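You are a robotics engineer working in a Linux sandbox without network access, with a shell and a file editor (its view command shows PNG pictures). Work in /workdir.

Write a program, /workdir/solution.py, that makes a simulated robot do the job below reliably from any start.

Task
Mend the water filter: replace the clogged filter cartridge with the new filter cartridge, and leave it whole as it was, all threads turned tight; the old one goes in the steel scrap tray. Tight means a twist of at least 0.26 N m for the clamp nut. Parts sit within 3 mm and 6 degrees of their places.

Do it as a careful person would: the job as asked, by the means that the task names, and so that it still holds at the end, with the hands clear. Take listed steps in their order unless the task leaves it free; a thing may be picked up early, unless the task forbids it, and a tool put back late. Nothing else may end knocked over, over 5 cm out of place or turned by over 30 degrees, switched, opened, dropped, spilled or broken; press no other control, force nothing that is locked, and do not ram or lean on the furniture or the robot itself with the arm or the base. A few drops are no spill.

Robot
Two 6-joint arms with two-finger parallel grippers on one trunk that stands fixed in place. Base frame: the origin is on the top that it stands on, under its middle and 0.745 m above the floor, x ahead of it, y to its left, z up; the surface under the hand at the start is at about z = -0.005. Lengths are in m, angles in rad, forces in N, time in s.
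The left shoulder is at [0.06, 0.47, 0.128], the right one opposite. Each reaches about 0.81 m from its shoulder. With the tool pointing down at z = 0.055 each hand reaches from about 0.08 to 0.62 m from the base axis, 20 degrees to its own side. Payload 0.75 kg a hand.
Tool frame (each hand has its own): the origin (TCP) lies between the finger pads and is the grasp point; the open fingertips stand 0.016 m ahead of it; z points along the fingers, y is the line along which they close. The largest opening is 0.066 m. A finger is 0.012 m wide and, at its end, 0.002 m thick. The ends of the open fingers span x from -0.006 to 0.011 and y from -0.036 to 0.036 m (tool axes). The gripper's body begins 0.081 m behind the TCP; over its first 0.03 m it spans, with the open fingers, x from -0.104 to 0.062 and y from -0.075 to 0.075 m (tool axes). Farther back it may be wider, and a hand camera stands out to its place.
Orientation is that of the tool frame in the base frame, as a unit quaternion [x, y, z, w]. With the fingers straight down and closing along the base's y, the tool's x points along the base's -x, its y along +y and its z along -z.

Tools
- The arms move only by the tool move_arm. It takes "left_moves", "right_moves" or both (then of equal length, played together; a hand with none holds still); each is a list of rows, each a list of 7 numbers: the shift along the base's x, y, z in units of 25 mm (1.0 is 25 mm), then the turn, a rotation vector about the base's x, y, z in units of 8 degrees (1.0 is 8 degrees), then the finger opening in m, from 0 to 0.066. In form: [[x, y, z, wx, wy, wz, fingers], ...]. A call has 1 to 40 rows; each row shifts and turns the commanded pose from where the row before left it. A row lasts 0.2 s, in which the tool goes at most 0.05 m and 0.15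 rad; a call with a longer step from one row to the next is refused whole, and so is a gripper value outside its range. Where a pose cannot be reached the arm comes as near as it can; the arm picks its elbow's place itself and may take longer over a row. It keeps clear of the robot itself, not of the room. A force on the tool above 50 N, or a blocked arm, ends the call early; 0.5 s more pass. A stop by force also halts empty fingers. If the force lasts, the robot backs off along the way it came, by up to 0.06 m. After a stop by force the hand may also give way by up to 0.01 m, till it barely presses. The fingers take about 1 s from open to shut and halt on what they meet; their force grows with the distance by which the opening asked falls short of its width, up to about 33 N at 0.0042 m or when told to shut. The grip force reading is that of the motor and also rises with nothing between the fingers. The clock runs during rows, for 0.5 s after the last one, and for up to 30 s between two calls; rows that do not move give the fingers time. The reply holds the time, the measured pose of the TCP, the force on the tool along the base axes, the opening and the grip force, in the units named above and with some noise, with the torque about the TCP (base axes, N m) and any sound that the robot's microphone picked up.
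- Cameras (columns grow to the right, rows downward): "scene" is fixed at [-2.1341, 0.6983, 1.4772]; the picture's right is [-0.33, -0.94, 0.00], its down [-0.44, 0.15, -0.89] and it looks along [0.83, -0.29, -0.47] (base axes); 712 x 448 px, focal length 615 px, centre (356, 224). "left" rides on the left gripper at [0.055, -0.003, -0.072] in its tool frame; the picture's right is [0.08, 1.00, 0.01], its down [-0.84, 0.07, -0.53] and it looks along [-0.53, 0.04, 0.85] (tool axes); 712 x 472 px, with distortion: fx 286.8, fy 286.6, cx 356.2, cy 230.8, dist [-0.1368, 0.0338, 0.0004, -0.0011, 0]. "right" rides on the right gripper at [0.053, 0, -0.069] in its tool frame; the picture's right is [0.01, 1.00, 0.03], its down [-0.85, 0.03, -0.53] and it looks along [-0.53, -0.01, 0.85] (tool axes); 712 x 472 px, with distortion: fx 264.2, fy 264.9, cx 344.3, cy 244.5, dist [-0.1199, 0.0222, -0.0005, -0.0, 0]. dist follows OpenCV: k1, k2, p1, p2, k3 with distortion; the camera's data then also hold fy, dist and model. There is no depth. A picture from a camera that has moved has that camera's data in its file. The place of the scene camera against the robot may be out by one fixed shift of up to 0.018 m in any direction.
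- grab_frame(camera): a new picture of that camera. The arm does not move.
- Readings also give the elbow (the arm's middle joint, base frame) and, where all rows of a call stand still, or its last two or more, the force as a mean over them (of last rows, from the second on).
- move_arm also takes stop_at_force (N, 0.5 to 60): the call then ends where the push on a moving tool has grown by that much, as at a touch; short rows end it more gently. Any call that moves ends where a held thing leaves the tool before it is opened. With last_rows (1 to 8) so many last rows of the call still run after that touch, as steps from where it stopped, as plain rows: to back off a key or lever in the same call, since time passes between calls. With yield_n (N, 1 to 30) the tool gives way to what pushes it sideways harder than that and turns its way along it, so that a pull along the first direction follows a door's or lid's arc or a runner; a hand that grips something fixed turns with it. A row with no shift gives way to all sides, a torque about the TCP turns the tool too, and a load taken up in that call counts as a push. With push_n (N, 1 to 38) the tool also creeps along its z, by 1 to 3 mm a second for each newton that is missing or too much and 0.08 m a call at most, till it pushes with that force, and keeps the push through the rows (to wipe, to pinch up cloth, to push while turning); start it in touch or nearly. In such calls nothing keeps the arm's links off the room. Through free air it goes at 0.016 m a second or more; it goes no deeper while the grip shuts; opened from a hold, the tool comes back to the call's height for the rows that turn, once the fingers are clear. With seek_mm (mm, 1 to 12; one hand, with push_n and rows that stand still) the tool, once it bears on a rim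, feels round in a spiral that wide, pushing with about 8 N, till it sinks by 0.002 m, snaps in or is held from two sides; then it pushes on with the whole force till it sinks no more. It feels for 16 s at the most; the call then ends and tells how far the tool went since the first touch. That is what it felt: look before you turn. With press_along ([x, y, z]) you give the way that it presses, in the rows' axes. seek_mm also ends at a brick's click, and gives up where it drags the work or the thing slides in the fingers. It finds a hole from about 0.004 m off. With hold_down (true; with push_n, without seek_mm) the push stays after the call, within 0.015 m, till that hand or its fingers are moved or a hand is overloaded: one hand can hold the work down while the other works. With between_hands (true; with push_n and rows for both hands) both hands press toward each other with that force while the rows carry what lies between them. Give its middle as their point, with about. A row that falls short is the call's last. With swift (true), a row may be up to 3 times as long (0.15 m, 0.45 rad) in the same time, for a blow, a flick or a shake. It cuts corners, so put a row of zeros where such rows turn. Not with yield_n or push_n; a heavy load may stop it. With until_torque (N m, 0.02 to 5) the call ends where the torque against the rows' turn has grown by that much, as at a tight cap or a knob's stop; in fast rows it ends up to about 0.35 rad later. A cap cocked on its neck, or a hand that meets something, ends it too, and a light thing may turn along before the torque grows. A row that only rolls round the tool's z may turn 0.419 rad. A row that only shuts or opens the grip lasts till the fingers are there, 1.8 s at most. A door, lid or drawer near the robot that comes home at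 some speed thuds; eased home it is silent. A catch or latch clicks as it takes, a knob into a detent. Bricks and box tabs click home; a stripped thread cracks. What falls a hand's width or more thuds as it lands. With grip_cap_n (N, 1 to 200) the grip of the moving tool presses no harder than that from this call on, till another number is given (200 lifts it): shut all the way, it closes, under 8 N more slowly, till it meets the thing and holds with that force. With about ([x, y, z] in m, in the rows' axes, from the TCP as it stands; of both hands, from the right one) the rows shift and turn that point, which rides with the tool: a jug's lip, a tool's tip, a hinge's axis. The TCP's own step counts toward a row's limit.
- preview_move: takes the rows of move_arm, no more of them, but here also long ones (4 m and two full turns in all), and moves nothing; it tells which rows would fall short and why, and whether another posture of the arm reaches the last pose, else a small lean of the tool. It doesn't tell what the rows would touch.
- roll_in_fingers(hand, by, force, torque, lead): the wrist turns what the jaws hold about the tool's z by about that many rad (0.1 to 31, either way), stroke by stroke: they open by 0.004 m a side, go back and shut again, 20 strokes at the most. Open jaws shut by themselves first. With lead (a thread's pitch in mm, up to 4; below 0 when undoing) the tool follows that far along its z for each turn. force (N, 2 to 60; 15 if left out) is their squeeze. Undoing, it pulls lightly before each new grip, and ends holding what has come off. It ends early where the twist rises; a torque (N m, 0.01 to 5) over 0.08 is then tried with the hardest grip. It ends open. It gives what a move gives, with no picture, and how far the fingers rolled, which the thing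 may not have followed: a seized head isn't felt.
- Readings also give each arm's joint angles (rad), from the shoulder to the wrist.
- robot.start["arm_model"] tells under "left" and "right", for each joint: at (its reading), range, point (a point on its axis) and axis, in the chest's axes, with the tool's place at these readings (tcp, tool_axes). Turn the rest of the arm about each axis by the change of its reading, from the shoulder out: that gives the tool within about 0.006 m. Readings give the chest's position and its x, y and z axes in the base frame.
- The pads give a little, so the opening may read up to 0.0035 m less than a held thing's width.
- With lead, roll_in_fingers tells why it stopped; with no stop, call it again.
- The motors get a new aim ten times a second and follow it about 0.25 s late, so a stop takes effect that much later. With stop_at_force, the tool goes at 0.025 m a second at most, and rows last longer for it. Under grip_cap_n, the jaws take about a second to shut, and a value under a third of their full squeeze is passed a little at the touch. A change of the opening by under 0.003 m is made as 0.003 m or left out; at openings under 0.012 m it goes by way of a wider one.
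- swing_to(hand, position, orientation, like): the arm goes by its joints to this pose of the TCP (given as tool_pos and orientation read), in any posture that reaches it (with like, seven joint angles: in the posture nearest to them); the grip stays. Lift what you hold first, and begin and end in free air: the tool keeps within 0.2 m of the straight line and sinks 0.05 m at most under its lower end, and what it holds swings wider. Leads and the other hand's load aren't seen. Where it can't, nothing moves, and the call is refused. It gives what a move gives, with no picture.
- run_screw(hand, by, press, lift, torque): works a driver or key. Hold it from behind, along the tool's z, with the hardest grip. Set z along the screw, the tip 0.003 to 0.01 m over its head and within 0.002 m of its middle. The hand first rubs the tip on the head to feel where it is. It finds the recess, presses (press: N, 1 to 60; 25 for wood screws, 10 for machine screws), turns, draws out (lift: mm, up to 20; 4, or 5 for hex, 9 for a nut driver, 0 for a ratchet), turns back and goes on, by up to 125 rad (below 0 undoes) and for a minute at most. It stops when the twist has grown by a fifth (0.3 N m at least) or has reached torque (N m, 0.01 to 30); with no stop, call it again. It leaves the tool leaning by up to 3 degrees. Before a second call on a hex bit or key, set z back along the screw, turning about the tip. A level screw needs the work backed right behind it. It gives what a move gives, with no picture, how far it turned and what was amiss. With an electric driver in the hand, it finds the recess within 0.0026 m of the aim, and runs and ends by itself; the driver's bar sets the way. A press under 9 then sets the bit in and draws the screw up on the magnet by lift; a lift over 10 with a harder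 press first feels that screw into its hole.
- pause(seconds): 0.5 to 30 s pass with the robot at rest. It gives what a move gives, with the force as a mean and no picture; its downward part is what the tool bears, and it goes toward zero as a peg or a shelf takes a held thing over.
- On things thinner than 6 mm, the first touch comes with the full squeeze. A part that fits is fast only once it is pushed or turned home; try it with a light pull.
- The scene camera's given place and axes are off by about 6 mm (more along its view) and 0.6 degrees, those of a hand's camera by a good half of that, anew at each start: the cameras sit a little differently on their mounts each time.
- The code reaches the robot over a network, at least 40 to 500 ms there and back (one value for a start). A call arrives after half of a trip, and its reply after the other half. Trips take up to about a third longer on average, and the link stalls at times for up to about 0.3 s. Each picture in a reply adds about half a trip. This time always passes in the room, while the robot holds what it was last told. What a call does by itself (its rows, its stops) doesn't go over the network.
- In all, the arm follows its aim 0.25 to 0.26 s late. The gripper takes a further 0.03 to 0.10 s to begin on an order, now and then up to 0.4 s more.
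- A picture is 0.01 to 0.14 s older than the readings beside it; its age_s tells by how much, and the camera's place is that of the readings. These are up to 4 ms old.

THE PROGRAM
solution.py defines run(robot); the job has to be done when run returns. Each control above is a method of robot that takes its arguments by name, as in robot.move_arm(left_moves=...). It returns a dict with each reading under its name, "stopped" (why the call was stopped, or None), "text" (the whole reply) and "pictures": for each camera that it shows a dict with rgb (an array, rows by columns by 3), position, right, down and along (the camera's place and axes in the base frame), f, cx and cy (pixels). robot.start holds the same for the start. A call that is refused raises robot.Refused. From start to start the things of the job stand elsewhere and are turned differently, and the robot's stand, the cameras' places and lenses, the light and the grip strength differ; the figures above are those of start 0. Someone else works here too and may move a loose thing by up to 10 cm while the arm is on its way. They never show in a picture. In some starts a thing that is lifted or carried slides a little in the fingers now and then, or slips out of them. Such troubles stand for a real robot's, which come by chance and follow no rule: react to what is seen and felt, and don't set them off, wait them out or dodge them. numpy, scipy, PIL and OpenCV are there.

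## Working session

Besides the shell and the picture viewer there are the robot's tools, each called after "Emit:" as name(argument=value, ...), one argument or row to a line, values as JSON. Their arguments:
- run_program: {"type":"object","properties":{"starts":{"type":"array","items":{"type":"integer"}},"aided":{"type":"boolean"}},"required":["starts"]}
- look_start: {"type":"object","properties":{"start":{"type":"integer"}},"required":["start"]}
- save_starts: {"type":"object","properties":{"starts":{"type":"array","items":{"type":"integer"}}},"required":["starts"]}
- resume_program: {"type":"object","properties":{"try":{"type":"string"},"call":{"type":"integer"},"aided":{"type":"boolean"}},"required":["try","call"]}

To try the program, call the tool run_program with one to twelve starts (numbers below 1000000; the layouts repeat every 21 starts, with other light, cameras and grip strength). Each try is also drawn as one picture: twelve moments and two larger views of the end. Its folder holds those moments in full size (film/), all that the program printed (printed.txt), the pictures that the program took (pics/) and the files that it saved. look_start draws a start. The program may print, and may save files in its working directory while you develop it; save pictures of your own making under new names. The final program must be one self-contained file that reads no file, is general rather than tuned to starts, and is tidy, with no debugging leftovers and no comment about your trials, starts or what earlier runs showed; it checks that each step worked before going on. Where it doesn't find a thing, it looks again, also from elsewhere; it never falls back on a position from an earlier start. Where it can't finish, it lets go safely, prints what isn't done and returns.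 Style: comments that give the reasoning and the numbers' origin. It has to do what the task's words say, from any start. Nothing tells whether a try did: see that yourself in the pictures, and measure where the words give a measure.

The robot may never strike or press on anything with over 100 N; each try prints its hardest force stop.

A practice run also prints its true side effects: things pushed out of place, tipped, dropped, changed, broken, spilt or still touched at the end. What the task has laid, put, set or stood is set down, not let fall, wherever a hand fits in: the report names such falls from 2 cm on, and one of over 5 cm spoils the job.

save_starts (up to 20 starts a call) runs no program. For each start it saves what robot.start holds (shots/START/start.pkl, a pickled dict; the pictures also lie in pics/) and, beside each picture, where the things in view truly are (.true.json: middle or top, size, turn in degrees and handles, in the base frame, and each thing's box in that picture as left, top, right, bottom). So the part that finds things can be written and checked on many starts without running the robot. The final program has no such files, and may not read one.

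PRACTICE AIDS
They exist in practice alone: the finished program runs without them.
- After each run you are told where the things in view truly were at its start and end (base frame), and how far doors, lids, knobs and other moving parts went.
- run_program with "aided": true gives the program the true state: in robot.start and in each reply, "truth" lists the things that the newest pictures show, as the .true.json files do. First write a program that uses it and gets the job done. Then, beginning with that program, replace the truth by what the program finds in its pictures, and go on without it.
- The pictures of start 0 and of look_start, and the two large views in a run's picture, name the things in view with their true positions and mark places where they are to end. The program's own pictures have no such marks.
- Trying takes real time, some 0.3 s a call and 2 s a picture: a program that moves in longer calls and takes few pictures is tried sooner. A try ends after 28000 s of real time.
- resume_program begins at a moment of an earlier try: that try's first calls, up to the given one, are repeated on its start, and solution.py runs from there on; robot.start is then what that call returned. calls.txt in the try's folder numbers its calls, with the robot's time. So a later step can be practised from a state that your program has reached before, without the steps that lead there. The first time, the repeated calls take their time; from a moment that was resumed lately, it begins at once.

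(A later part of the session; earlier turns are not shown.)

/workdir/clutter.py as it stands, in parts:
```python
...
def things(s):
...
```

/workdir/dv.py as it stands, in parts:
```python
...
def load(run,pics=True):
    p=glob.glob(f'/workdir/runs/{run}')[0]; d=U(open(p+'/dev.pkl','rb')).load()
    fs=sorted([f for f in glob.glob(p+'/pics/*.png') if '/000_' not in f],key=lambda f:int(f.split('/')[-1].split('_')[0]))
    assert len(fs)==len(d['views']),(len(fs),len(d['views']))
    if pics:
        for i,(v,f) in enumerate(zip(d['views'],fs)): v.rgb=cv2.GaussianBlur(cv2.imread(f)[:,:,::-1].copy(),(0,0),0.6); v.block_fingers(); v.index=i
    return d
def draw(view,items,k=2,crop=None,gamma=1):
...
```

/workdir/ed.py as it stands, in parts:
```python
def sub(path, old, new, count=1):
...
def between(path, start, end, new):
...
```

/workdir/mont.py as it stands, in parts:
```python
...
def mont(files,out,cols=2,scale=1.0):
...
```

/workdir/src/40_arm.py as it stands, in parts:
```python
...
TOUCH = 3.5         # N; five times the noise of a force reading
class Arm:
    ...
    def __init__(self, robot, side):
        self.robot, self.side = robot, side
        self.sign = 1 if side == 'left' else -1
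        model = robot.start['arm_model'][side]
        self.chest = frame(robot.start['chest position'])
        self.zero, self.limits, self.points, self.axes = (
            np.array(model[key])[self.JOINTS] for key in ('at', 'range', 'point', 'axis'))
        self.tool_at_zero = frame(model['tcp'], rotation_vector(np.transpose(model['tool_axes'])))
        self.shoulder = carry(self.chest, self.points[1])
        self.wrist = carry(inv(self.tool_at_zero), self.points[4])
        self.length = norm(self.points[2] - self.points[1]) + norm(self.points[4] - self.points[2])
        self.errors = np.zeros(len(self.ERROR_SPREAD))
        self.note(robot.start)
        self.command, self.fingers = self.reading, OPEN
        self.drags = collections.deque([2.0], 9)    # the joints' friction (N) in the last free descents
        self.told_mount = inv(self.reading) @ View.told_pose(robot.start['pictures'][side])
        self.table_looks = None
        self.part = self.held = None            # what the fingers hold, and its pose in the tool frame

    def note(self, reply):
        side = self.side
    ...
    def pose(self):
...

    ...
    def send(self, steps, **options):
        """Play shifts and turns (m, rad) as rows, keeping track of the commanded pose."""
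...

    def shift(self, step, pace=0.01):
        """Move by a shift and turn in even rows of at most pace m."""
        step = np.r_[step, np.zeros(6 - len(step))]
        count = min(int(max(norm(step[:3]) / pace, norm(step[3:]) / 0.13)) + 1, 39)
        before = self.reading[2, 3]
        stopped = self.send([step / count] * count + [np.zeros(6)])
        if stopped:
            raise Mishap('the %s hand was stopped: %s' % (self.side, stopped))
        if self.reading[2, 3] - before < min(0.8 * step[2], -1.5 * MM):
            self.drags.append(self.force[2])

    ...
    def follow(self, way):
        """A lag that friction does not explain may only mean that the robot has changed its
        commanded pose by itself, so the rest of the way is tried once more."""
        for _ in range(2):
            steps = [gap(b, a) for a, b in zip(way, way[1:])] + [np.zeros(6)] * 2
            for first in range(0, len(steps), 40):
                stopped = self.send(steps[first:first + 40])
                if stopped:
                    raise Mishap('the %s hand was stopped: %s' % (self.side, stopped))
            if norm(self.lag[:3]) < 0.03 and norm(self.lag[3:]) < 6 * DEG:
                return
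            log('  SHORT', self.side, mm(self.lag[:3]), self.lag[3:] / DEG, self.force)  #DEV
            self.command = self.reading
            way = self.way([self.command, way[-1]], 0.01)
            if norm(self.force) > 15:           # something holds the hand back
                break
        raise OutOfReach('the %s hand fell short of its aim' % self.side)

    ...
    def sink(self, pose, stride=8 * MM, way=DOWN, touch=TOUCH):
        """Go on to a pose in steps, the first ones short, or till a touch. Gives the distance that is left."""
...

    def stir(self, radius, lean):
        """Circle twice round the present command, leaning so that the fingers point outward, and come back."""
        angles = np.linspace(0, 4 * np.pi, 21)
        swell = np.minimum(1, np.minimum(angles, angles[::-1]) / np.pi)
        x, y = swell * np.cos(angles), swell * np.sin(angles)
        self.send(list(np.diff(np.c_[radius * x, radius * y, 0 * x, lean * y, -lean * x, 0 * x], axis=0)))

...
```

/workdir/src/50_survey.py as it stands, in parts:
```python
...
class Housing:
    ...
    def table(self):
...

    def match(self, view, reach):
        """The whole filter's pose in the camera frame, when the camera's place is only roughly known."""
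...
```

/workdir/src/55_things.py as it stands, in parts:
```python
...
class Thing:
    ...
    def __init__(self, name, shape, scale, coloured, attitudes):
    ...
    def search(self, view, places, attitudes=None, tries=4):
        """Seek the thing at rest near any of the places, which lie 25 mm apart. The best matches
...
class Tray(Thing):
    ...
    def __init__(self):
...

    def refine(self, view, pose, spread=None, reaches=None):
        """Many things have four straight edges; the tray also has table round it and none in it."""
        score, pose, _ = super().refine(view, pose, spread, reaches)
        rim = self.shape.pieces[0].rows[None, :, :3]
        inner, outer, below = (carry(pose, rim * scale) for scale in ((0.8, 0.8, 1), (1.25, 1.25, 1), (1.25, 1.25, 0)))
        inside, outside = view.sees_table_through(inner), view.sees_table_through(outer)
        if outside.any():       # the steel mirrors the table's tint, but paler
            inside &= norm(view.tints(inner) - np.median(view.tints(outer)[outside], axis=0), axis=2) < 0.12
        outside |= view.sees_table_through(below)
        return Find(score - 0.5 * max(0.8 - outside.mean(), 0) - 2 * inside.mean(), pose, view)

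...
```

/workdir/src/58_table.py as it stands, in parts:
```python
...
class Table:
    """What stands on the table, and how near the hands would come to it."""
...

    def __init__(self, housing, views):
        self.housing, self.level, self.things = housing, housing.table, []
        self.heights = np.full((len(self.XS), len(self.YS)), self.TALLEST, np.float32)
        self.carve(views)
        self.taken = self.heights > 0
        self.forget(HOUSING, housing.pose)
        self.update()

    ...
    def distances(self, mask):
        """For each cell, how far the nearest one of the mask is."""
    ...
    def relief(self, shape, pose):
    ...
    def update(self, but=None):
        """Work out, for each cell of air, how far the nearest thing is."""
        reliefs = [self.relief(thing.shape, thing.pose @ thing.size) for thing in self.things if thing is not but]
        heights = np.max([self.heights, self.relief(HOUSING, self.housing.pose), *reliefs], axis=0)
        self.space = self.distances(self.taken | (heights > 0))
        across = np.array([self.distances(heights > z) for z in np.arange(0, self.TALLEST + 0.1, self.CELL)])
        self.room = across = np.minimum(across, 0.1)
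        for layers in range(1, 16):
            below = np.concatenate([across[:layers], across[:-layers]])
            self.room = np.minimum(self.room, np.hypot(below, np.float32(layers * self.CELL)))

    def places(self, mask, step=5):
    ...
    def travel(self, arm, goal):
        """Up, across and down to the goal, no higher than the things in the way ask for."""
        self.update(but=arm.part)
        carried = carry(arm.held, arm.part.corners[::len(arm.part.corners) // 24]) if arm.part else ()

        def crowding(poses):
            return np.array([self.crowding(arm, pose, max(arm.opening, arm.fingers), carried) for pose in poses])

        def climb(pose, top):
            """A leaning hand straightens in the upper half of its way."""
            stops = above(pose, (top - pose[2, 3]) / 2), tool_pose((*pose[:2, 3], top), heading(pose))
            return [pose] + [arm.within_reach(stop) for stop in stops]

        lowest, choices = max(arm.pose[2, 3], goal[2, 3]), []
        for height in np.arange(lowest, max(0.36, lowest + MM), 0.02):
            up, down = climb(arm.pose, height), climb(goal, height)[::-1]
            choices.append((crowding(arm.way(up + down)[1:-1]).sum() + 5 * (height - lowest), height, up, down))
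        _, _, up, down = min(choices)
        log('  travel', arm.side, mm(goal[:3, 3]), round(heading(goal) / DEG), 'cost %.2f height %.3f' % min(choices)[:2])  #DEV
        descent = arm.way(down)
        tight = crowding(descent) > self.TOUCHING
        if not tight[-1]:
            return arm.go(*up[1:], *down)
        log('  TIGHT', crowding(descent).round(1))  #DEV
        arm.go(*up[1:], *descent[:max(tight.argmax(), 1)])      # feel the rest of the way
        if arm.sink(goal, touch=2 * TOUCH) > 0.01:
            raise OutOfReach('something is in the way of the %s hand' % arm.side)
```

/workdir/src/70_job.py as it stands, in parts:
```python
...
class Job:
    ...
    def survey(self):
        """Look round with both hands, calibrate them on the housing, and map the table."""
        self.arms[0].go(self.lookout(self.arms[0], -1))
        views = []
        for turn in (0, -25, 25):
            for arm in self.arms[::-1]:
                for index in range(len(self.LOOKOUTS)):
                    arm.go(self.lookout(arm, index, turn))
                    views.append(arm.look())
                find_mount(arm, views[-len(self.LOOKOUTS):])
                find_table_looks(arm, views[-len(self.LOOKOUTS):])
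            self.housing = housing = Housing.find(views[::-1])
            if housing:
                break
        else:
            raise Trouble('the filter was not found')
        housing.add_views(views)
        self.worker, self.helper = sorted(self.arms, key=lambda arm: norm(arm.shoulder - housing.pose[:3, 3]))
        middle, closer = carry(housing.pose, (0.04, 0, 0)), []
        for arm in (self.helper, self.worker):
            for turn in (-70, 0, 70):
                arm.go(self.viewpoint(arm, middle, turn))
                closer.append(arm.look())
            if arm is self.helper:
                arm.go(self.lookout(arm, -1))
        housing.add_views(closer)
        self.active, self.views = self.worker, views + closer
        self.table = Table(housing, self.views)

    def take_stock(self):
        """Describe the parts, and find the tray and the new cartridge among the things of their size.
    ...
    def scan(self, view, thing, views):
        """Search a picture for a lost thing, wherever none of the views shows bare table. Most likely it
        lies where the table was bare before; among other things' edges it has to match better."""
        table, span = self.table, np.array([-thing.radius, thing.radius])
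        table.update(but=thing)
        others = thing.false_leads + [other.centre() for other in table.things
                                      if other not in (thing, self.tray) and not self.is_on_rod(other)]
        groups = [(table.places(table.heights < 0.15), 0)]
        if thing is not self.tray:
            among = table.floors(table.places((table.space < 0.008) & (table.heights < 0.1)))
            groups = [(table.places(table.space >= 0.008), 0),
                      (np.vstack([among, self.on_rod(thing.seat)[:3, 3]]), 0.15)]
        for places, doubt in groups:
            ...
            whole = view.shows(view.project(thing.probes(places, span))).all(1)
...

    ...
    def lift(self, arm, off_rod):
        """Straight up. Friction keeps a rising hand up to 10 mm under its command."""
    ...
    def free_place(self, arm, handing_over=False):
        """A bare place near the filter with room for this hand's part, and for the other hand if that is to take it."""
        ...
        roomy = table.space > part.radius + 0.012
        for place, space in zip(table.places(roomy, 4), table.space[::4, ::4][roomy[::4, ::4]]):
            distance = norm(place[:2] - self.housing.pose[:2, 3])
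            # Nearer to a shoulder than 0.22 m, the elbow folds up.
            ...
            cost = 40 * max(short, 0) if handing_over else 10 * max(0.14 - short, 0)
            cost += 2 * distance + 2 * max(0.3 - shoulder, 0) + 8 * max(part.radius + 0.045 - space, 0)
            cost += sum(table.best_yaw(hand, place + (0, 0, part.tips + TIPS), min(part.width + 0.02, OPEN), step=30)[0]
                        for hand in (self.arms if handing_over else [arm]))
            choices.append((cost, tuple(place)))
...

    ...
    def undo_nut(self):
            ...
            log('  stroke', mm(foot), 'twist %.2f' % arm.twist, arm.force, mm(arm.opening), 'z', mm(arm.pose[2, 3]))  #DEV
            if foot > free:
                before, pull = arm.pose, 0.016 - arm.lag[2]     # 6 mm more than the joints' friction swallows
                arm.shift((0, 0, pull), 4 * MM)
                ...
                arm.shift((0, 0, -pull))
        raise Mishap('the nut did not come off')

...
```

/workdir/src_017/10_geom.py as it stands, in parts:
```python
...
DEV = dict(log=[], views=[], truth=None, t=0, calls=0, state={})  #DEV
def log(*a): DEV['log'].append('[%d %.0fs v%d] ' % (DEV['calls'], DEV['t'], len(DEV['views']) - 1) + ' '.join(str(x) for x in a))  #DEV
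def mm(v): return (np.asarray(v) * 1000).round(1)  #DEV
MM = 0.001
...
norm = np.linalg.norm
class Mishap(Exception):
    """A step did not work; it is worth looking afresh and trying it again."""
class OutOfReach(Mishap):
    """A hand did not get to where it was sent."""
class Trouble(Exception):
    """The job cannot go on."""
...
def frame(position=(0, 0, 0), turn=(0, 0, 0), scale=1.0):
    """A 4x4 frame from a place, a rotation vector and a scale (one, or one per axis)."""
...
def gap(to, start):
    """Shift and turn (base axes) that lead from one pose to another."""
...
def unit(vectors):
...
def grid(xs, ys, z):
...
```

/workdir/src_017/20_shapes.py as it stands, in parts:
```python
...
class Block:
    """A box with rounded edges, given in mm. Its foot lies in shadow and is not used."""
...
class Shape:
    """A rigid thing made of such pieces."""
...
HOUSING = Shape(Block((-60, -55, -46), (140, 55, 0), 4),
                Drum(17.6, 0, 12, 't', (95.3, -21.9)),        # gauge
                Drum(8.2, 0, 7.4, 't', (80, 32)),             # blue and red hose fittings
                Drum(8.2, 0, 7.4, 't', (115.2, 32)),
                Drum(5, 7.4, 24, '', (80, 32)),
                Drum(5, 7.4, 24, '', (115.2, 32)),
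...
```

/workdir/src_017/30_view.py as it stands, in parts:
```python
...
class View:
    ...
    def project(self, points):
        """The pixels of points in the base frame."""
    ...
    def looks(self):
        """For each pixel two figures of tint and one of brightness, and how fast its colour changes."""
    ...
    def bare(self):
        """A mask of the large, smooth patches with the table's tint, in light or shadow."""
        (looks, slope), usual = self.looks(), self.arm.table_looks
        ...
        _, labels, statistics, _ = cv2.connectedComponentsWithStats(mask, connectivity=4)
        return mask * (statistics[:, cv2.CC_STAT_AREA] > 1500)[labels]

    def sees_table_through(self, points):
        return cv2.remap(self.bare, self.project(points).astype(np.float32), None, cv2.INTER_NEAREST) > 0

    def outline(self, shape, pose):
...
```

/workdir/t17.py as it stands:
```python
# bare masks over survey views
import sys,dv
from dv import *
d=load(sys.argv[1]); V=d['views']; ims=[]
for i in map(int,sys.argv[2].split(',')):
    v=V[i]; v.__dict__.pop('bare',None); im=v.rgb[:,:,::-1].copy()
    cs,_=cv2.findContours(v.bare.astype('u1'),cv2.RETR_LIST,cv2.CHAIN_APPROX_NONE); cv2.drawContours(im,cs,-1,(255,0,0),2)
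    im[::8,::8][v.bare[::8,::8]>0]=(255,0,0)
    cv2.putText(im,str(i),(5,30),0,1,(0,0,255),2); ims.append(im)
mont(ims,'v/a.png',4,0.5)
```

View /workdir/v/a.png

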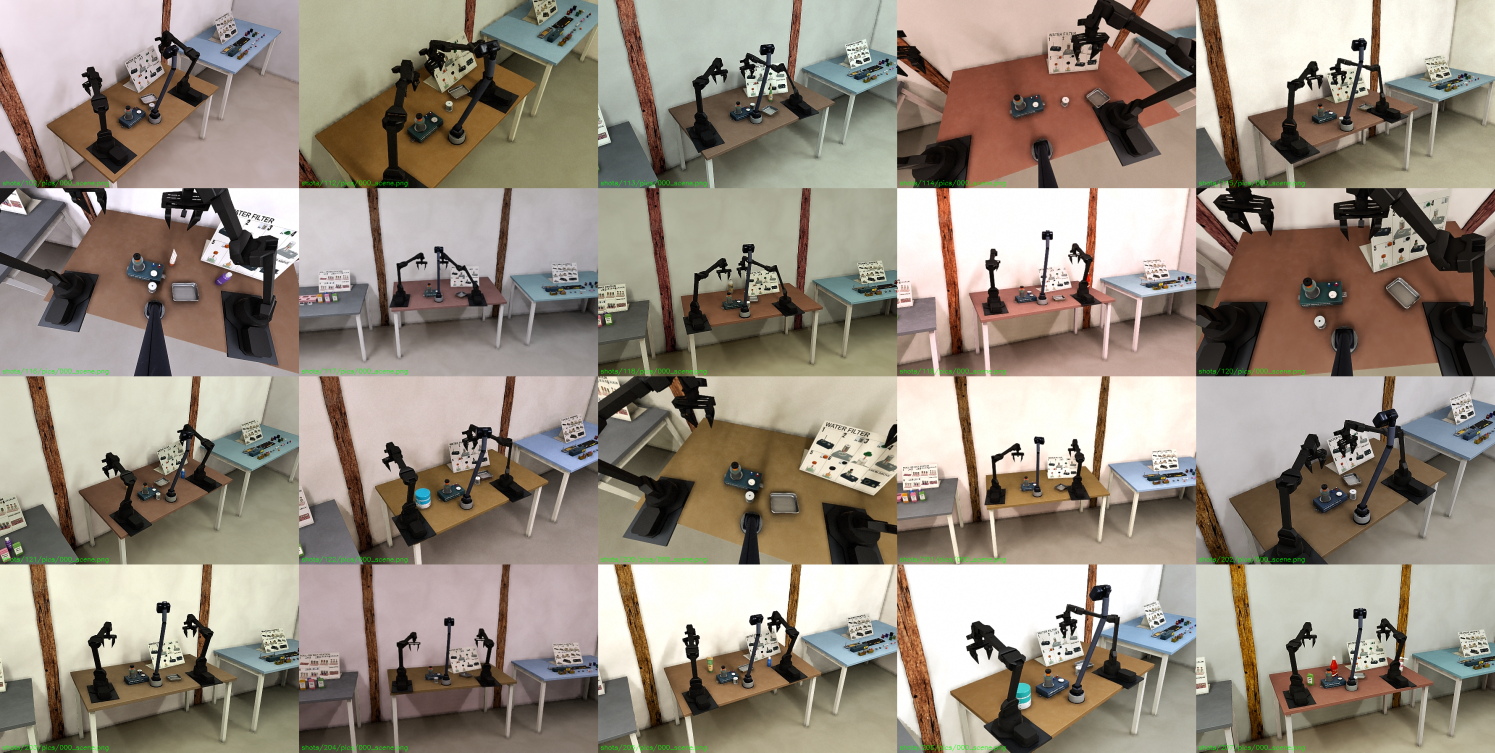

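```bash
cd /workdir && nproc && cat > t18.py <<'E'
# compare variants of the bare mask on the recorded surveys
import sys,dv,functools
from dv import *
from multiprocessing import Pool
OWN=('cartridge','baffle','filter bowl','collar','clamp nut','scrap tray','leaflet')
def variants(v):
    (looks, slope), usual = v.looks(), v.arm.table_looks
    depth = looks[..., :2] @ usual[:2] / (usual[:2] @ usual[:2])
    hue = looks[..., :2] @ unit(usual[1::-1] * (1, -1))
    alike = (np.abs(hue) < 0.09) & (np.abs(depth - 1.05) < 0.55) & (looks[..., 2] < usual[2] + 0.6) & (v.blocked==0)
    out=[]
    for sl,k in ((0.05,3),(0.035,5)):
        mask = cv2.erode((alike & (slope < sl)).astype(np.uint8), np.ones((k, k)))
        _, labels, st, _ = cv2.connectedComponentsWithStats(mask, connectivity=4)
        area=st[:,4][labels]*mask
        if k==3: out.append((area>1500).astype('u1'))
        n,groups=cv2.connectedComponents(cv2.dilate(alike.astype('u1'),np.ones((5,5))))
        import scipy.ndimage as N
        top=np.array(N.maximum(area,groups,np.arange(n)))
        out.append(((area>1500)&(area==top[groups])).astype('u1'))
        out.append((area==area.max()).astype('u1'))
    return out
def one(r):
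    try: d=load(r)
    except Exception as e: return None
    j=d['state']['job']; V=d['views'][:20]; M=[variants(v) for v in V]; H=[]
    o={t['name']:t for v in V for t in v.truth or [] if 'centre' in t and not any(k in t['name'] for k in OWN)}
    o={n:(t['centre'][0],t['centre'][1],t['size'][2]) for n,t in o.items() if abs(t['centre'][1])<0.5}
    o.update({'018_start112':{'box':(0.432,0.153,0.2),'oil':(0.317,0.279,0.108)},'018_start116':{'wash':(0.383,0.263,.225),'tube':(0.31,-0.071,.12)},'018_start113':{'cream':(0.23,-0.292,.17)}}.get(r,{}))
    for k in range(len(M[0])):
        for v,m in zip(V,M): v.__dict__['bare']=m[k]
        H.append(Table(j.housing,V).heights)
    def top(h,x,y): i,k=int((x+.15)/.005),int((y+.62)/.005); return int(100*h[i-3:i+4,k-3:k+4].max())
    return r,[int((h[36:130,54:194]>0).sum()/4) for h in H],{n[:6]:(int(z*100),[top(h,x,y) for h in H]) for n,(x,y,z) in o.items()},H
if __name__=='__main__':
    rs=sorted(p[5:] for a in sys.argv[1:] for p in glob.glob('runs/'+a))
    R=[x for x in Pool(4).map(one,rs) if x]
    for x in R: print(*x[:3])
    pickle.dump(R,open('/tmp/H.pkl','wb'))
E
time python3 t18.py '018*' '014*'
```

```text
2
014_start1 [529, 529, 529, 618, 618] {}
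014_start11 [373, 374, 374, 463, 463] {}
014_start12 [446, 446, 446, 505, 505] {}
014_start13 [391, 394, 397, 507, 513] {'aloe w': (10, [12, 12, 12, 13, 13]), 'polish': (14, [17, 17, 17, 17, 17])}
014_start14 [600, 600, 600, 676, 676] {}
014_start15 [559, 559, 559, 641, 641] {}
014_start16 [423, 424, 424, 513, 513] {}
014_start17 [302, 302, 305, 380, 386] {'body w': (12, [23, 23, 23, 23, 23])}
014_start18 [333, 516, 516, 616, 616] {}
014_start3 [570, 570, 570, 643, 643] {}
014_start7 [301, 301, 301, 372, 372] {}
014_start8 [524, 524, 524, 611, 611] {'cream ': (17, [17, 17, 17, 17, 20])}
018_start102 [518, 518, 518, 616, 616] {}
018_start112 [378, 442, 442, 572, 572] {'box': (20, [4, 29, 29, 29, 29]), 'oil': (10, [13, 13, 13, 13, 13])}
018_start113 [530, 530, 530, 622, 622] {'cream': (17, [17, 17, 17, 17, 17])}
018_start114 [77, 77, 77, 127, 127] {}
018_start115 [79, 80, 80, 123, 123] {}
018_start116 [452, 452, 452, 548, 548] {'wash': (22, [24, 24, 24, 25, 25]), 'tube': (12, [12, 12, 12, 12, 12])}
018_start117 [434, 434, 434, 499, 499] {}
018_start118 [327, 329, 329, 424, 424] {}
018_start119 [584, 584, 584, 674, 674] {}
018_start120 [583, 583, 583, 674, 674] {}
018_start121 [423, 423, 423, 515, 515] {}
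018_start122 [306, 306, 306, 394, 394] {}
real	1m50.638s
user	3m27.603s
sys	0m5.346s
```

```bash
cd /workdir && python3 - <<'E'
import pickle,cv2
from mont import mont
R={x[0]:x[3] for x in pickle.load(open('/tmp/H.pkl','rb'))}; ims=[]
for r in ('014_start18','018_start112'):
  for k in (0,2,4):
    h=R[r][k]; im=cv2.applyColorMap((h/0.29*255).clip(0,255).astype('u1'),cv2.COLORMAP_JET); im[h==0]=255; ims.append(cv2.resize(im[::-1,::-1],None,fx=2,fy=2,interpolation=0))
mont(ims,'v/b.png',3,0.9)
E
python3 t17.py 014_start18 0,1,2,3,7,8,9,10
```

```text
(no output)
```

View /workdir/v/b.png

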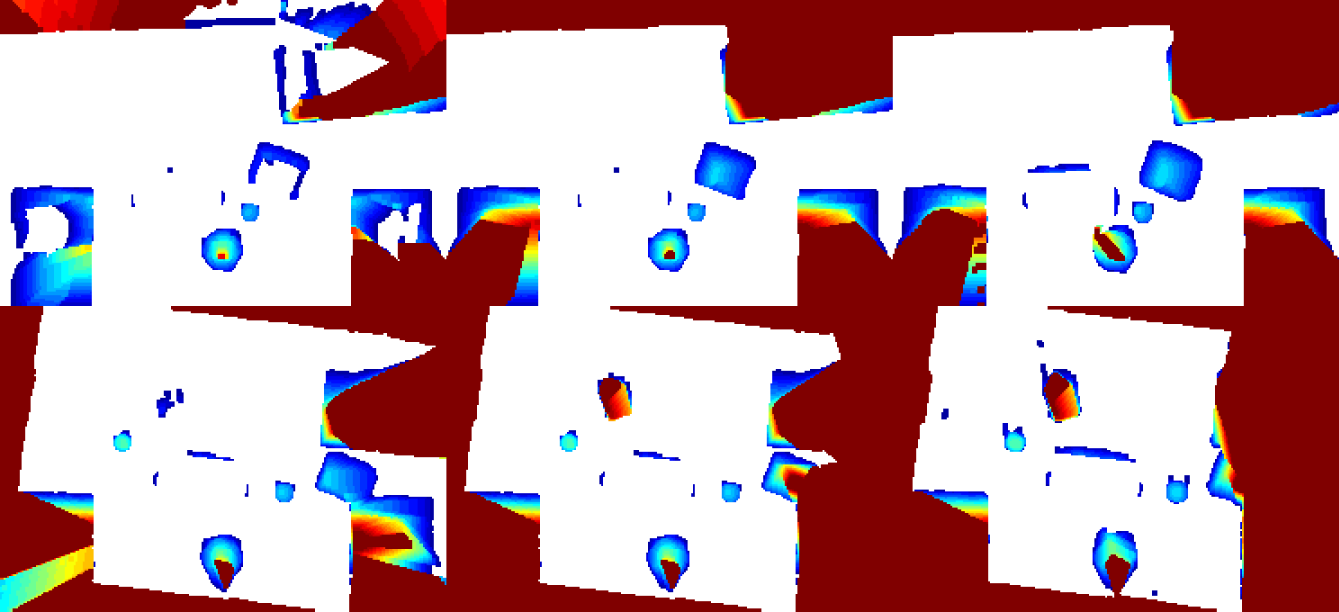

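View /workdir/v/a.png

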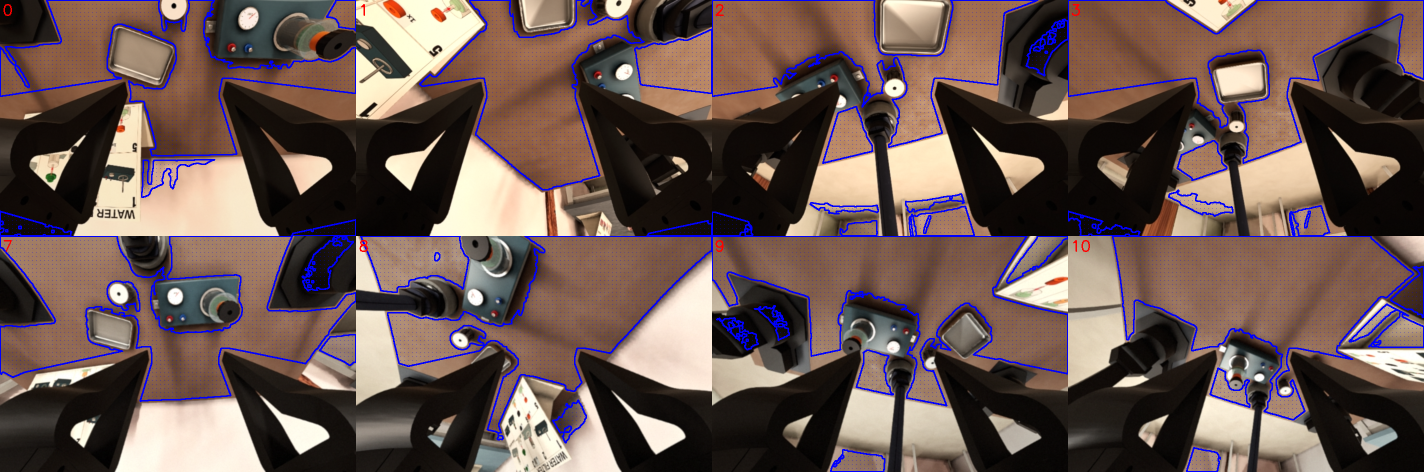

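```bash
cd /workdir && cp -r src src_018 && cat ed.py && sed -n 1,75p src/10_geom.py && cat t2.py
```

```text
def sub(path, old, new, count=1):
    s=open(path).read()
    assert s.count(old)>=1, ('missing', path, old[:70])
    assert count!=1 or s.count(old)==1, ('many', path, old[:70])
    open(path,'w').write(s.replace(old,new))
def between(path, start, end, new):
    s=open(path).read()
    assert s.count(start)==1, ('start', s.count(start), start)
    i=s.index(start); j=s.index(end,i+1) if end else len(s)
    open(path,'w').write(s[:i]+new+s[j:])
"""Mend the water filter: put the new cartridge in place of the clogged one, which goes in the scrap tray.

The filter is a stack on a tie rod: cartridge, baffle disc, bowl, sealing collar and clamp nut.
One hand undoes the nut, stands the parts on bare table, and threads them back on over the new
cartridge. The other hand helps where the first does not reach, and in righting what has toppled.

The bores have only half a millimetre of play, while the arms' readings are off by several. So
things are found by fitting their known outlines to the hand cameras' pictures, and the arms are
first calibrated on the fixed housing. Each thing is looked at before it is taken, in the fingers,
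and after it is let go; all heights at which a part comes to rest are found by touch.

Lengths are in m and angles in rad, unless a comment says otherwise. Poses are 4x4 frames.
"""
import collections
import contextlib
import functools
import itertools

import cv2
import numpy as np
from scipy.spatial.transform import Rotation
import pickle, time, traceback  #DEV
cv2.setNumThreads(1); np.set_printoptions(suppress=True, precision=4, linewidth=200)  #DEV
DEV = dict(log=[], views=[], truth=None, t=0, calls=0, state={})  #DEV
def log(*a): DEV['log'].append('[%d %.0fs v%d] ' % (DEV['calls'], DEV['t'], len(DEV['views']) - 1) + ' '.join(str(x) for x in a))  #DEV
def mm(v): return (np.asarray(v) * 1000).round(1)  #DEV

MM = 0.001
DEG = np.pi / 180
DOWN = np.array([0.0, 0.0, -1.0])
inv = np.linalg.inv
norm = np.linalg.norm


class Mishap(Exception):
    """A step did not work; it is worth looking afresh and trying it again."""


class OutOfReach(Mishap):
    """A hand did not get to where it was sent."""


class Trouble(Exception):
    """The job cannot go on."""


# ----------------------------------------------------------------- geometry

def rotation(vector):
    return cv2.Rodrigues(np.array(vector, float))[0]


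def rotation_vector(matrix):
    return Rotation.from_matrix(matrix).as_rotvec()


def frame(position=(0, 0, 0), turn=(0, 0, 0), scale=1.0):
    """A 4x4 frame from a place, a rotation vector and a scale (one, or one per axis)."""
    result = np.eye(4)
    result[:3, :3] = rotation(turn) * scale
    result[:3, 3] = position
    return result


def carry(pose, points):
    return np.asarray(points) @ pose[:3, :3].T + pose[:3, 3]


def gap(to, start):
    """Shift and turn (base axes) that lead from one pose to another."""
    return np.r_[to[:3, 3] - start[:3, 3], rotation_vector(to[:3, :3] @ start[:3, :3].T)]


def stepped(pose, step):
    """The pose after a shift and, if given, a turn about its own origin (base axes)."""
import sys,dv
from dv import *
for r in sys.argv[1:]:
    d=load(r); j=d['state']['job']; V=d['views'][:20]
    for arm in j.arms: find_table_looks(arm,[v for v in V if v.arm is arm][:7]); print(arm.table_looks,end=' ')
    j.views=V; j.table=Table(j.housing,V); DEV['truth']=V[-1].truth; DEV['log'].clear(); j.take_stock(); print('\n'+'\n'.join(DEV['log']).replace('np.float64',''))
```

```bash
cd /workdir && ls -d src_018 && diff -rq src src_018; python3 - <<'E'
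import dv,glob,numpy as np
F=[]
for p in sorted(glob.glob('runs/01[3468]_*')):
    if '112' in p: continue
    try: d=dv.load(p[5:],False)
    except Exception: continue
    last={}
    for side,call,cmd,rd,j,f,o,t in d['state']['moves']:
        if side in last and np.linalg.norm(cmd[:3,3]-last[side][:3,3])>0.07: F.append((np.linalg.norm(f),np.linalg.norm(cmd[:3,3]-rd[:3,3]),p[5:],call,f,rd[:3,3].round(2)))
        last[side]=cmd
a=np.array([x[0] for x in F]); print(len(a),np.percentile(a,[50,90,99,99.9,100]).round(1))
for x in sorted(F,key=lambda x:-x[0])[:8]: print(round(x[0],1),round(x[1],3),*x[2:])
E
```

```text
src_018
1817 [ 4.7  8.5 10.6 12.4 13. ]
13.0 0.019 016_start9 496 [  2.7 -11.2   6.1] [0.15 0.02 0.29]
12.5 0.017 016_start2 437 [  3.6 -10.4   6. ] [0.21 0.03 0.28]
12.4 0.006 016_start5 433 [3.9 9.8 6.5] [ 0.25 -0.06  0.29]
12.1 0.011 013_start6 588 [  3.4 -10.1   5.7] [0.14 0.03 0.29]
11.8 0.003 018_start118 37 [-3.2  9.5 -6.3] [0.24 0.06 0.3 ]
11.8 0.004 013_start10 37 [-2.8  9.8 -6. ] [0.25 0.05 0.29]
11.6 0.008 016_start4 141 [2.7 9.4 6.3] [ 0.15 -0.08  0.3 ]
11.5 0.005 013_start4 525 [  0.5 -11.3  -1.9] [0.07 0.04 0.1 ]
```

```bash
cd /workdir && python3 - <<'E'
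import dv,glob,numpy as np,re,collections
C=collections.defaultdict(list)
for p in sorted(glob.glob('runs/01[34568]_*')):
    if '112' in p: continue
    try: d=dv.load(p[5:],False)
    except Exception: continue
    L=[(int(l[1:].split()[0]),l.split(']',1)[1].split()[0]) for l in open(p+'/log.txt') if re.match(r'\[\d+ \d+s',l) and l.split(']',1)[1].split()]
    for side,call,cmd,rd,j,f,o,t in d['state']['moves']:
        n=np.linalg.norm(f)
        if n>13: C[next((w for c,w in L if c>=call),'?')].append(n)
for k,v in C.items(): print(k,len(v),np.sort(v)[-5:].round(0))
E
sed -n 1,152p src/20_shapes.py | grep -n "^def \|^class \|^[A-Z]* = \|    def " ; grep -n "^def box" -A12 src/20_shapes.py; grep -n "^HOUSING =" -B3 -A8 src/20_shapes.py
```

```text
match 17 [14. 14. 14. 15. 15.]
pull 37 [34. 34. 34. 35. 43.]
trim 3 [14. 14. 14.]
sink 90 [18. 18. 18. 19. 20.]
travel 5 [13. 14. 14. 15. 18.]
===== 1 [19.]
leads 2 [13. 13.]
stroke 1 [15.]
spot 2 [13. 19.]
3:class Drum:
7:    def __init__(self, radius, foot, top, shows='tfs', at=(0, 0), solid=True):
16:    def outline(self, eye):
31:    def hides(self, points, eye, margin):
41:class Block:
45:    def __init__(self, low, high, rounding):
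50:    def outline(self, eye):
66:class Rim:
70:    def __init__(self, length, width, height):
77:    def outline(self, eye):
81:class Shape:
84:    def __init__(self, *pieces):
87:    def outline(self, eye):
94:    def hides(self, points, eye, margin, but=None):
102:class Fingers:
111:    def __init__(self, opening):
114:    def placed(self, points, side):
117:    def outline(self, eye):
126:def bore(radius, foot, top):
135:HOUSING = Shape(Block((-60, -55, -46), (140, 55, 0), 4),
143:WHOLE = Shape(*HOUSING.pieces, Drum(30, 3, 76, ''), Drum(14, 77, 90), Drum(18.3, 99, 111), bore(4.2, 91, 111))
144:CARTRIDGE = Shape(Drum(22, 0, 5, 'rtf'), Drum(21.3, 5, 50, 's'), Drum(22, 50, 55, 'rtf'), bore(4.5, 0, 55))
145:BAFFLE = Shape(Drum(21, 0, 5, 'tf'), Drum(12, 5, 16, 'rts'), bore(4.5, 0, 16))
146:BOWL = Shape(Drum(29, 0, 77, 'rtfs', solid=False), Drum(29, 72, 77, 'f', solid=False), bore(4.5, 72, 77),
148:COLLAR = Shape(Drum(14, 0, 13), bore(4.5, 0, 13))
149:NUT = Shape(Drum(11, 0, 8, 'fs'), Drum(18.3, 8, 20), bore(4.2, 0, 20))
150:TRAY = Shape(Rim(131, 110, 30))                               # each of its sides may be 7 % off
132-# on the axis of the tie rod; a loose thing's frame lies in the middle of its foot.
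133-HOUSING_HEIGHT = 46 * MM
134-ROD_LENGTH = 102 * MM
135:HOUSING = Shape(Block((-60, -55, -46), (140, 55, 0), 4),
136-                Drum(17.6, 0, 12, 't', (95.3, -21.9)),        # gauge
137-                Drum(8.2, 0, 7.4, 't', (80, 32)),             # blue and red hose fittings
138-                Drum(8.2, 0, 7.4, 't', (115.2, 32)),
139-                Drum(5, 7.4, 24, '', (80, 32)),
140-                Drum(5, 7.4, 24, '', (115.2, 32)),
141-                Drum(34.5, 0, 6, 'r', solid=False),           # ring round the bowl's foot
142-                Drum(4, 0, 101, ''))                          # tie rod
143-WHOLE = Shape(*HOUSING.pieces, Drum(30, 3, 76, ''), Drum(14, 77, 90), Drum(18.3, 99, 111), bore(4.2, 91, 111))
```

```bash
cd /workdir && for d in runs/01[458]_*; do grep -h " pull " $d/log.txt | sed 's/.* pull //; s/\[.* \(-\?[0-9.]*\) *\]/\1/' | tr '\n' ';'; echo -n " | "; done; echo; sed -n 41,49p src/20_shapes.py
```

```text
0.4 -18.4;0.5 -23.6;0.6 -26.5;12.0 -1.9; | 10.7 -2.9; | 8.5 -3.5; | 12.3 -3.8; | 9.9 -2.8; | 0.5 -27.9;0.3 -24.1;0.6 ;11.6 -2.9; | 0.9 -21.7;1.4 -27.5;9.1 ; | 8.8 -3.6; | 9.8 -3.2; | 9.9 -3.4; | 1.9 -25.8;13.7 -3.2; | 0.3 -27.3;0.2 -23.6;9.1 -2.9; | 13.1 -2.2; | 13.2 -3.3; | 2.4 -41.8;14.9 -2.9; | 0.4 ;11.2 -2.2; | 10.4 -2.8; | 10.3 -3.1; | 12.0 -3.8; | 0.2 -26.8;0.2 -28.9;10.8 -3.1; | 0.4 -18.8;0.5 -25.7;0.5 -23.3;12.0 -1.9; | 0.9 -23.6;13.4 -3.4;2.9 -28.1;15.8 -3.6;1.3 -25.5;10.4 -3.9;0.4 -24.6;10.5 -3.9;1.2 ;14.5 -2.3;1.5 -24.7;11.9 -3.8; | 1.3 -26.8;1.3 -25.4;11.3 -3.2; | 9.6 -2.6; | 12.6 -3.7; | 0.3 -26.7;13.8 -3.3; | 0.2 -29.6;10.5 ; | 9.9 -2.2; | 12.1 -3.3; | 9.9 -2.8; | 9.3 -3.4; | 13.4 -3.3; | 9.2 -3.2; | 0.5 -33.6;0.6 -34.3;12.6 -3.5; | 0.4 -25.2;0.3 -23.7;7.8 -3.7; | 10.7 -2.9; | 
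class Block:
    """A box with rounded edges, given in mm. Its foot lies in shadow and is not used."""
    solid = False

    def __init__(self, low, high, rounding):
        self.rounding = rounding * MM
        self.ends = {-1: np.array(low) * MM + self.rounding, 1: np.array(high) * MM - self.rounding}
        self.corners = np.array(np.meshgrid(*zip(low, high))).reshape(3, -1).T * MM
```

```bash
cd /workdir && python3 - <<'E'
from ed import *
p='src/30_view.py'
sub(p,'''"""A mask of the large, smooth patches with the table's tint, in light or shadow."""''',
'''"""The large, smooth patches with the table's tint, in light or shadow: 2 in the largest, else 1."""''')
sub(p,'''        return mask * (statistics[:, cv2.CC_STAT_AREA] > 1500)[labels]

    def sees_table_through(self, points):
        return cv2.remap(self.bare, self.project(points).astype(np.float32), None, cv2.INTER_NEAREST) > 0
''','''        areas = mask * statistics[labels, cv2.CC_STAT_AREA]
        return ((areas > 1500) * np.where(areas == areas.max(), 2, 1)).astype(np.uint8)

    def sees_table_through(self, points, surely=True):
        """Only the largest patch is surely table; another may be a face of a carton of that colour."""
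        return cv2.remap(self.bare, self.project(points).astype(np.float32), None, cv2.INTER_NEAREST) > surely
''')
p='src/55_things.py'
sub(p,"view.sees_table_through(inner), view.sees_table_through(outer)","(view.sees_table_through(points, surely=False) for points in (inner, outer))")
sub(p,"view.sees_table_through(below)","view.sees_table_through(below, surely=False)")
p='src/20_shapes.py'
s=open(p).read().rstrip('\n')+"\nPALM = Shape(Block((-114, -85, -91), (72, 85, -81), 0))       # of a gripper, in the tool frame, and 10 mm round it\n\n\n"
open(p,'w').write(s)
p='src/40_arm.py'
sub(p,'''        self.part = self.held = None            # what the fingers hold, and its pose in the tool frame
''','''        self.part = self.held = None            # what the fingers hold, and its pose in the tool frame
        self.bumps = []                         # the poses in which the hand has met something unforeseen
''')
sub(p,'''    def shift(self, step, pace=0.01):''','''    def move(self, steps):
        """Friction and a light touch together read up to 20 N. More means that the hand has met
        something: then note where, and stop pressing on it."""
        if self.send(steps) or norm(self.force) > 25:
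            log('  BUMP', self.side, mm(self.pose[:3, 3]), self.force)  #DEV
            self.bumps.append(self.pose)
            self.send([-self.lag / 6] * 6)
            raise OutOfReach('something is in the way of the %s hand' % self.side)

    def shift(self, step, pace=0.01):''')
sub(p,'''        stopped = self.send([step / count] * count + [np.zeros(6)])
        if stopped:
            raise Mishap('the %s hand was stopped: %s' % (self.side, stopped))
''','''        self.move([step / count] * count + [np.zeros(6)])
''')
sub(p,'''                stopped = self.send(steps[first:first + 40])
                if stopped:
                    raise Mishap('the %s hand was stopped: %s' % (self.side, stopped))
''','''                self.move(steps[first:first + 40])
''')
sub(p,'''            if norm(self.force) > 15:           # something holds the hand back
                break
''','')
sub(p,'''    def stir(self''','''    def tug(self):
        """Does what is gripped come away? Pull till the hand rises, or is held by over twice its friction."""
        height, command = self.pose[2, 3], self.command
        for _ in range(15):
            self.shift((0, 0, 2.5 * MM))
            if self.pose[2, 3] > height + 5 * MM:
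                return True
            if self.force[2] < -10:
                break
        self.shift(gap(command, self.command))
        return False

    def stir(self''')
p='src/70_job.py'
between(p,"            if foot > free:\n","        raise Mishap('the nut did not come off')",'''            if foot > free and arm.tug():
                arm.part, arm.held = nut, nut.hold
                return self.lift(arm, True)
''')
sub(p,"Table(housing, self.views)","Table(housing, self.arms, self.views)")
sub(p,"groups = [(table.places(table.heights < 0.15), 0)]","groups = [(table.places(table.distances(table.heights == 0) < thing.radius + 0.03), 0)]")
sub(p,'''            cost += 2 * distance + 2 * max(0.3 - shoulder, 0) + 8 * max(part.radius + 0.045 - space, 0)
''','''            cost += 2 * distance + 2 * max(0.3 - shoulder, 0) + 8 * max(part.radius + 0.045 - space, 0)
            cost += 6 * max(0.14 - aloof, 0)        # the gripper's body reaches that far to the side
''')
sub(p,'''        for place, space in zip(table.places(roomy, 4), table.space[::4, ::4][roomy[::4, ::4]]):
''','''        # Things of unknown shape may be taller than the map has them, so keep well aloof from those.
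        gaps = np.dstack([table.space, table.distances(table.heights > 0.025)])
        for place, (space, aloof) in zip(table.places(roomy, 4), gaps[::4, ::4][roomy[::4, ::4]]):
''')
p='src/58_table.py'
sub(p,'''    def __init__(self, housing, views):
        self.housing, self.level, self.things = housing, housing.table, []''','''    def __init__(self, housing, arms, views):
        self.housing, self.arms, self.level, self.things = housing, arms, housing.table, []''')
sub(p,'''        """Work out, for each cell of air, how far the nearest thing is."""
''','''        """Work out, for each cell of air, how far the nearest thing is. Where a hand has met
        something, all under its palm counts as filled, but for the room round the known things."""
''')
sub(p,'''        heights = np.max([self.heights, self.relief(HOUSING, self.housing.pose), *reliefs], axis=0)
''','''        known = np.max([self.relief(HOUSING, self.housing.pose), *reliefs], axis=0)
        met = [np.minimum(self.relief(PALM, pose), self.TALLEST) * (self.distances(known > 0) > 0.05)
               for arm in self.arms for pose in arm.bumps]
        heights = np.max([self.heights, known, *met], axis=0)
''')
sub(p,'''        if arm.sink(goal, touch=2 * TOUCH) > 0.01:
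''','''        if arm.sink(goal, touch=2 * TOUCH) > 0.01:
            arm.bumps.append(arm.pose)
''')
E
./build.sh; sed -i 's/Table(j.housing,V)/Table(j.housing,j.arms,V)/' t2.py t18.py; sed -i "s/^    return d$/    for a in d['state']['job'].arms: a.__dict__.setdefault('bumps',[])\n    if d['state']['job'].table: d['state']['job'].table.arms=d['state']['job'].arms\n    return d/" dv.py; sed -i 's/MISHAP\\|SEARCH/BUMP\\|MISHAP\\|SEARCH/' ev.sh
cat > t19.py <<'E'
# offline take_stock over many runs: are tray and cartridge found from the survey alone, and where do parts get parked
import sys,dv
from dv import *
from multiprocessing import Pool
def one(r):
    d=load(r); j=d['state']['job']; V=d['views'][:20]; j.views=V; j.table=Table(j.housing,j.arms,V); DEV['log'].clear(); j.active=j.worker
    def no(*a): raise Trouble('needs a look')
    j.travel=no
    old=[l for l in open(f'runs/{r}/log.txt') if 'FOUND' in l or ' place clamp' in l]
    try: j.take_stock()
    except Trouble as e: return r+' '+str(e)+DEV['log'][-1][:150]
    import re
    g=lambda l:np.array(re.search(r'\] .*?\[([^]]*)\]',l)[1].split(),float)
    j.worker.part=j.nut; p=j.free_place(j.worker)
    return '%s %s %s park %s -> %s'%(r[4:],[re.search(r' 0 14 ([\d.]+)',l)[1] for l in DEV['log'] if 'SEARCH' in l],[int(norm(g(l)-mm(t.pose[:3,3]))) for l,t in zip(old,(j.tray,j.new))],g(old[2])[:2],mm(p[:2,3]))
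if __name__=='__main__':
    for x in Pool(2).imap(one,sorted(p[5:] for a in sys.argv[1:] for p in glob.glob('runs/'+a))): print(x)
E
time python3 t19.py '018*' '014*'
```

```text
start1 ['4.57', '4.75'] [12, 1] park [270. 200.] -> [270. 220.]
start11 ['4.47', '5.25'] [4, 0] park [370. 160.] -> [310. 240.]
start12 ['2.74', '5.45'] [0, 0] park [270. 220.] -> [270. 220.]
start13 ['5.03', '3.92'] [1, 1] park [370. 320.] -> [390. 360.]
start14 ['2.81', '5.69'] [0, 0] park [270. 200.] -> [290. 280.]
start15 ['3.38', '5.44'] [0, 1] park [330. 180.] -> [310. 240.]
start16 ['5.86', '5.8'] [1, 1] park [330. 180.] -> [310. 240.]
start17 ['2.46', '4.57'] [1, 0] park [330. 180.] -> [370. 160.]
start18 ['5.83', '5.41'] [6, 0] park [290. 200.] -> [290. 200.]
start3 ['1.38', '4.68'] [6, 0] park [310. 200.] -> [310. 300.]
start7 ['3.02', '4.78'] [0, 0] park [270. 240.] -> [370. 160.]
start8 ['3.73', '6.03'] [0, 0] park [230. 220.] -> [290. 240.]
start102 ['5.14', '4.82'] [0, 0] park [290. 200.] -> [290. 260.]
start112 ['2.55', '3.62'] [12, 0] park [450. 260.] -> [ 90. 200.]
start113 ['3.6', '5.9'] [0, 0] park [230. 220.] -> [250. 240.]
start114 ['1.9', '4.94'] [6, 0] park [270. 220.] -> [270. 220.]
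start115 ['1.91', '4.89'] [2, 1] park [290. 220.] -> [410. 140.]
start116 ['4.97', '5.4'] [1, 1] park [250. 260.] -> [430. 120.]
start117 ['1.9', '5.57'] [10, 1] park [250. 240.] -> [250. 240.]
start118 ['4.82', '6.29'] [2, 1] park [310. 220.] -> [410. 160.]
start119 ['2.7', '5.76'] [0, 0] park [270. 200.] -> [270. 200.]
start120 ['3.81', '5.99'] [0, 0] park [330. 200.] -> [310. 300.]
start121 ['6.29', '5.45'] [0, 0] park [310. 220.] -> [310. 240.]
start122 ['2.7', '4.14'] [1, 1] park [330. 180.] -> [370. 160.]
real	2m41.779s
user	5m8.765s
sys	0m1.877s
```

```bash
cd /workdir && python3 - <<'E'
from ed import *
p='src/70_job.py'
if 'strange = ' not in open(p).read():
  sub(p,'''        gaps = np.dstack([table.space, table.distances(table.heights > 0.025)])
''','''        strange = (table.heights > 0.025) & (table.distances(table.relief(HOUSING, self.housing.pose) > 0) > 0.04)
        gaps = np.dstack([table.space, table.distances(strange)])
''')
E
cat > blind.py <<'E'
# dev only: wipe the carton from the map, to try the way out of an unforeseen contact
_stock = Job.take_stock
def stock(self):
    _stock(self)
    near = norm(grid(Table.XS, Table.YS, 0)[..., :2] - (0.43, 0.15), axis=2) < 0.1
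    self.table.heights[near] = 0; self.table.taken[near] = False; self.table.update()
    fp = self.free_place; once = []
    def free_place(arm, handing_over=False):
        if not once: once.append(1); return frame((0.33, 0.16, self.table.level))
        return fp(arm, handing_over)
    self.free_place = free_place
Job.take_stock = stock
E
./build.sh src/70_job.py blind.py; head -3 runs/018_start112/calls.txt | cut -c1-150
```

```text
1 2.6 s move_arm
2 4.8 s move_arm
3 5.2 s grab_frame
```

Emit:
resume_program(
  try="018_start112",
  call=0,
)

```text
refused: call: 1 to 139 in that try
```

```bash
cd /workdir && python3 - <<'E'
import pickle,json,numpy as np
s=pickle.load(open('shots/112/start.pkl','rb'))
open('resume.py','w').write('''# dev only: complete robot.start after a resume
_init = Job.__init__
def init(self, robot):
    st = robot.start = dict(robot.start); st.setdefault('arm_model', %s)
    st['pictures'] = {k: robot.grab_frame(camera=k)['pictures'][k] for k in ('left', 'right')}
    _init(self, robot)
Job.__init__ = init
''' % json.dumps(s['arm_model'],default=lambda a:np.asarray(a).tolist()))
E
./build.sh src/70_job.py blind.py resume.py; grep -c "strange" solution.py
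```

```text
2
```

Emit:
resume_program(
  try="018_start112",
  call=1,
)

```text
start 112: the program ran to its end; ended at 3 s after 0 calls; force stops 0; side effects: none; picture: runs/020_start112/film.png
truly, at the start (base frame, m): filter cartridge middle [0.182, -0.17, 0.025], turned 83.0 degrees; baffle disc middle [0.208, 0.102, 0.111], turned -96.0 degrees; filter bowl middle [0.208, 0.102, 0.085], turned -96.0 degrees; sealing collar middle [0.208, 0.102, 0.133], turned -96.0 degrees; clamp nut middle [0.208, 0.102, 0.152], turned 49.0 degrees; clogged filter cartridge middle [0.208, 0.102, 0.074], turned -96.0 degrees; steel scrap tray top [0.216, -0.341, -0.001], turned -110.0 degrees; strip box middle [0.432, 0.153, 0.095], turned 20.0 degrees; after-wax oil bottle middle [0.317, 0.279, 0.049], turned 47.0 degrees; steel scrap tray middle [0.216, -0.341, 0.009], turned -110.0 degrees; leaflet middle [0.4, -0.498, 0.133], turned -95.0 degrees
truly, at the end (base frame, m): filter cartridge middle [0.182, -0.17, 0.025], turned 83.0 degrees; baffle disc middle [0.208, 0.102, 0.111], turned -96.0 degrees; filter bowl middle [0.208, 0.102, 0.085], turned -96.0 degrees; sealing collar middle [0.208, 0.102, 0.133], turned -96.0 degrees; clamp nut middle [0.208, 0.102, 0.152], turned 49.0 degrees; clogged filter cartridge middle [0.208, 0.102, 0.074], turned -96.0 degrees; steel scrap tray top [0.216, -0.341, -0.001], turned -110.0 degrees; after-wax oil bottle middle [0.317, 0.279, 0.049], turned 47.0 degrees; strip box middle [0.432, 0.153, 0.095], turned 20.0 degrees; steel scrap tray middle [0.216, -0.341, 0.009], turned -110.0 degrees; leaflet middle [0.4, -0.498, 0.133], turned -95.0 degrees
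NameError: name 'false' is not defined. Did you mean: 'False'?
```

```bash
cd /workdir && sed -i 's/\bfalse\b/False/g; s/\btrue\b/True/g; s/\bnull\b/None/g' resume.py && ./build.sh src/70_job.py blind.py resume.py
```

```text
(no output)
```

Emit:
resume_program(
  try="018_start112",
  call=1,
)

```text
start 112: the program crashed; ended at 1253 s after 646 calls; force stops 0; side effects: none; picture: runs/021_start112/film.png
truly, at the start (base frame, m): filter cartridge middle [0.182, -0.17, 0.025], turned 83.0 degrees; baffle disc middle [0.208, 0.102, 0.111], turned -96.0 degrees; filter bowl middle [0.208, 0.102, 0.085], turned -96.0 degrees; sealing collar middle [0.208, 0.102, 0.133], turned -96.0 degrees; clamp nut middle [0.208, 0.102, 0.152], turned 49.0 degrees; clogged filter cartridge middle [0.208, 0.102, 0.074], turned -96.0 degrees; steel scrap tray top [0.216, -0.341, -0.001], turned -110.0 degrees; steel scrap tray middle [0.216, -0.341, 0.009], turned -110.0 degrees; leaflet middle [0.4, -0.498, 0.133], turned -95.0 degrees
truly, at the end (base frame, m): filter cartridge middle [0.208, 0.101, 0.074], turned 103.0 degrees; baffle disc middle [0.207, 0.102, 0.111], turned -97.0 degrees; filter bowl middle [0.207, 0.102, 0.085], turned -100.0 degrees; sealing collar middle [0.207, 0.102, 0.133], turned -110.0 degrees; clamp nut middle [0.208, 0.102, 0.151], turned -114.0 degrees; clogged filter cartridge middle [0.212, -0.338, 0.028], turned -22.0 degrees; steel scrap tray top [0.216, -0.341, -0.001], turned -110.0 degrees; steel scrap tray middle [0.216, -0.341, 0.009], turned -110.0 degrees; leaflet middle [0.4, -0.498, 0.133], turned -95.0 degrees
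The filter is mended; the clamp nut bore a twist of 0.58 N m.
Traceback (most recent call last):
  File "solution.py", line 1910, in run
    with open('dev.pkl', 'wb') as f: P(f, 4).dump(dict(views=DEV['views'], state=DEV['state']))  #DEV
                                     ~~~~~~~~~~~~^^^^^^^^^^^^^^^^^^^^^^^^^^^^^^^^^^^^^^^^^^^^^^
AttributeError: Can't get local object 'stock.<locals>.free_place'
```

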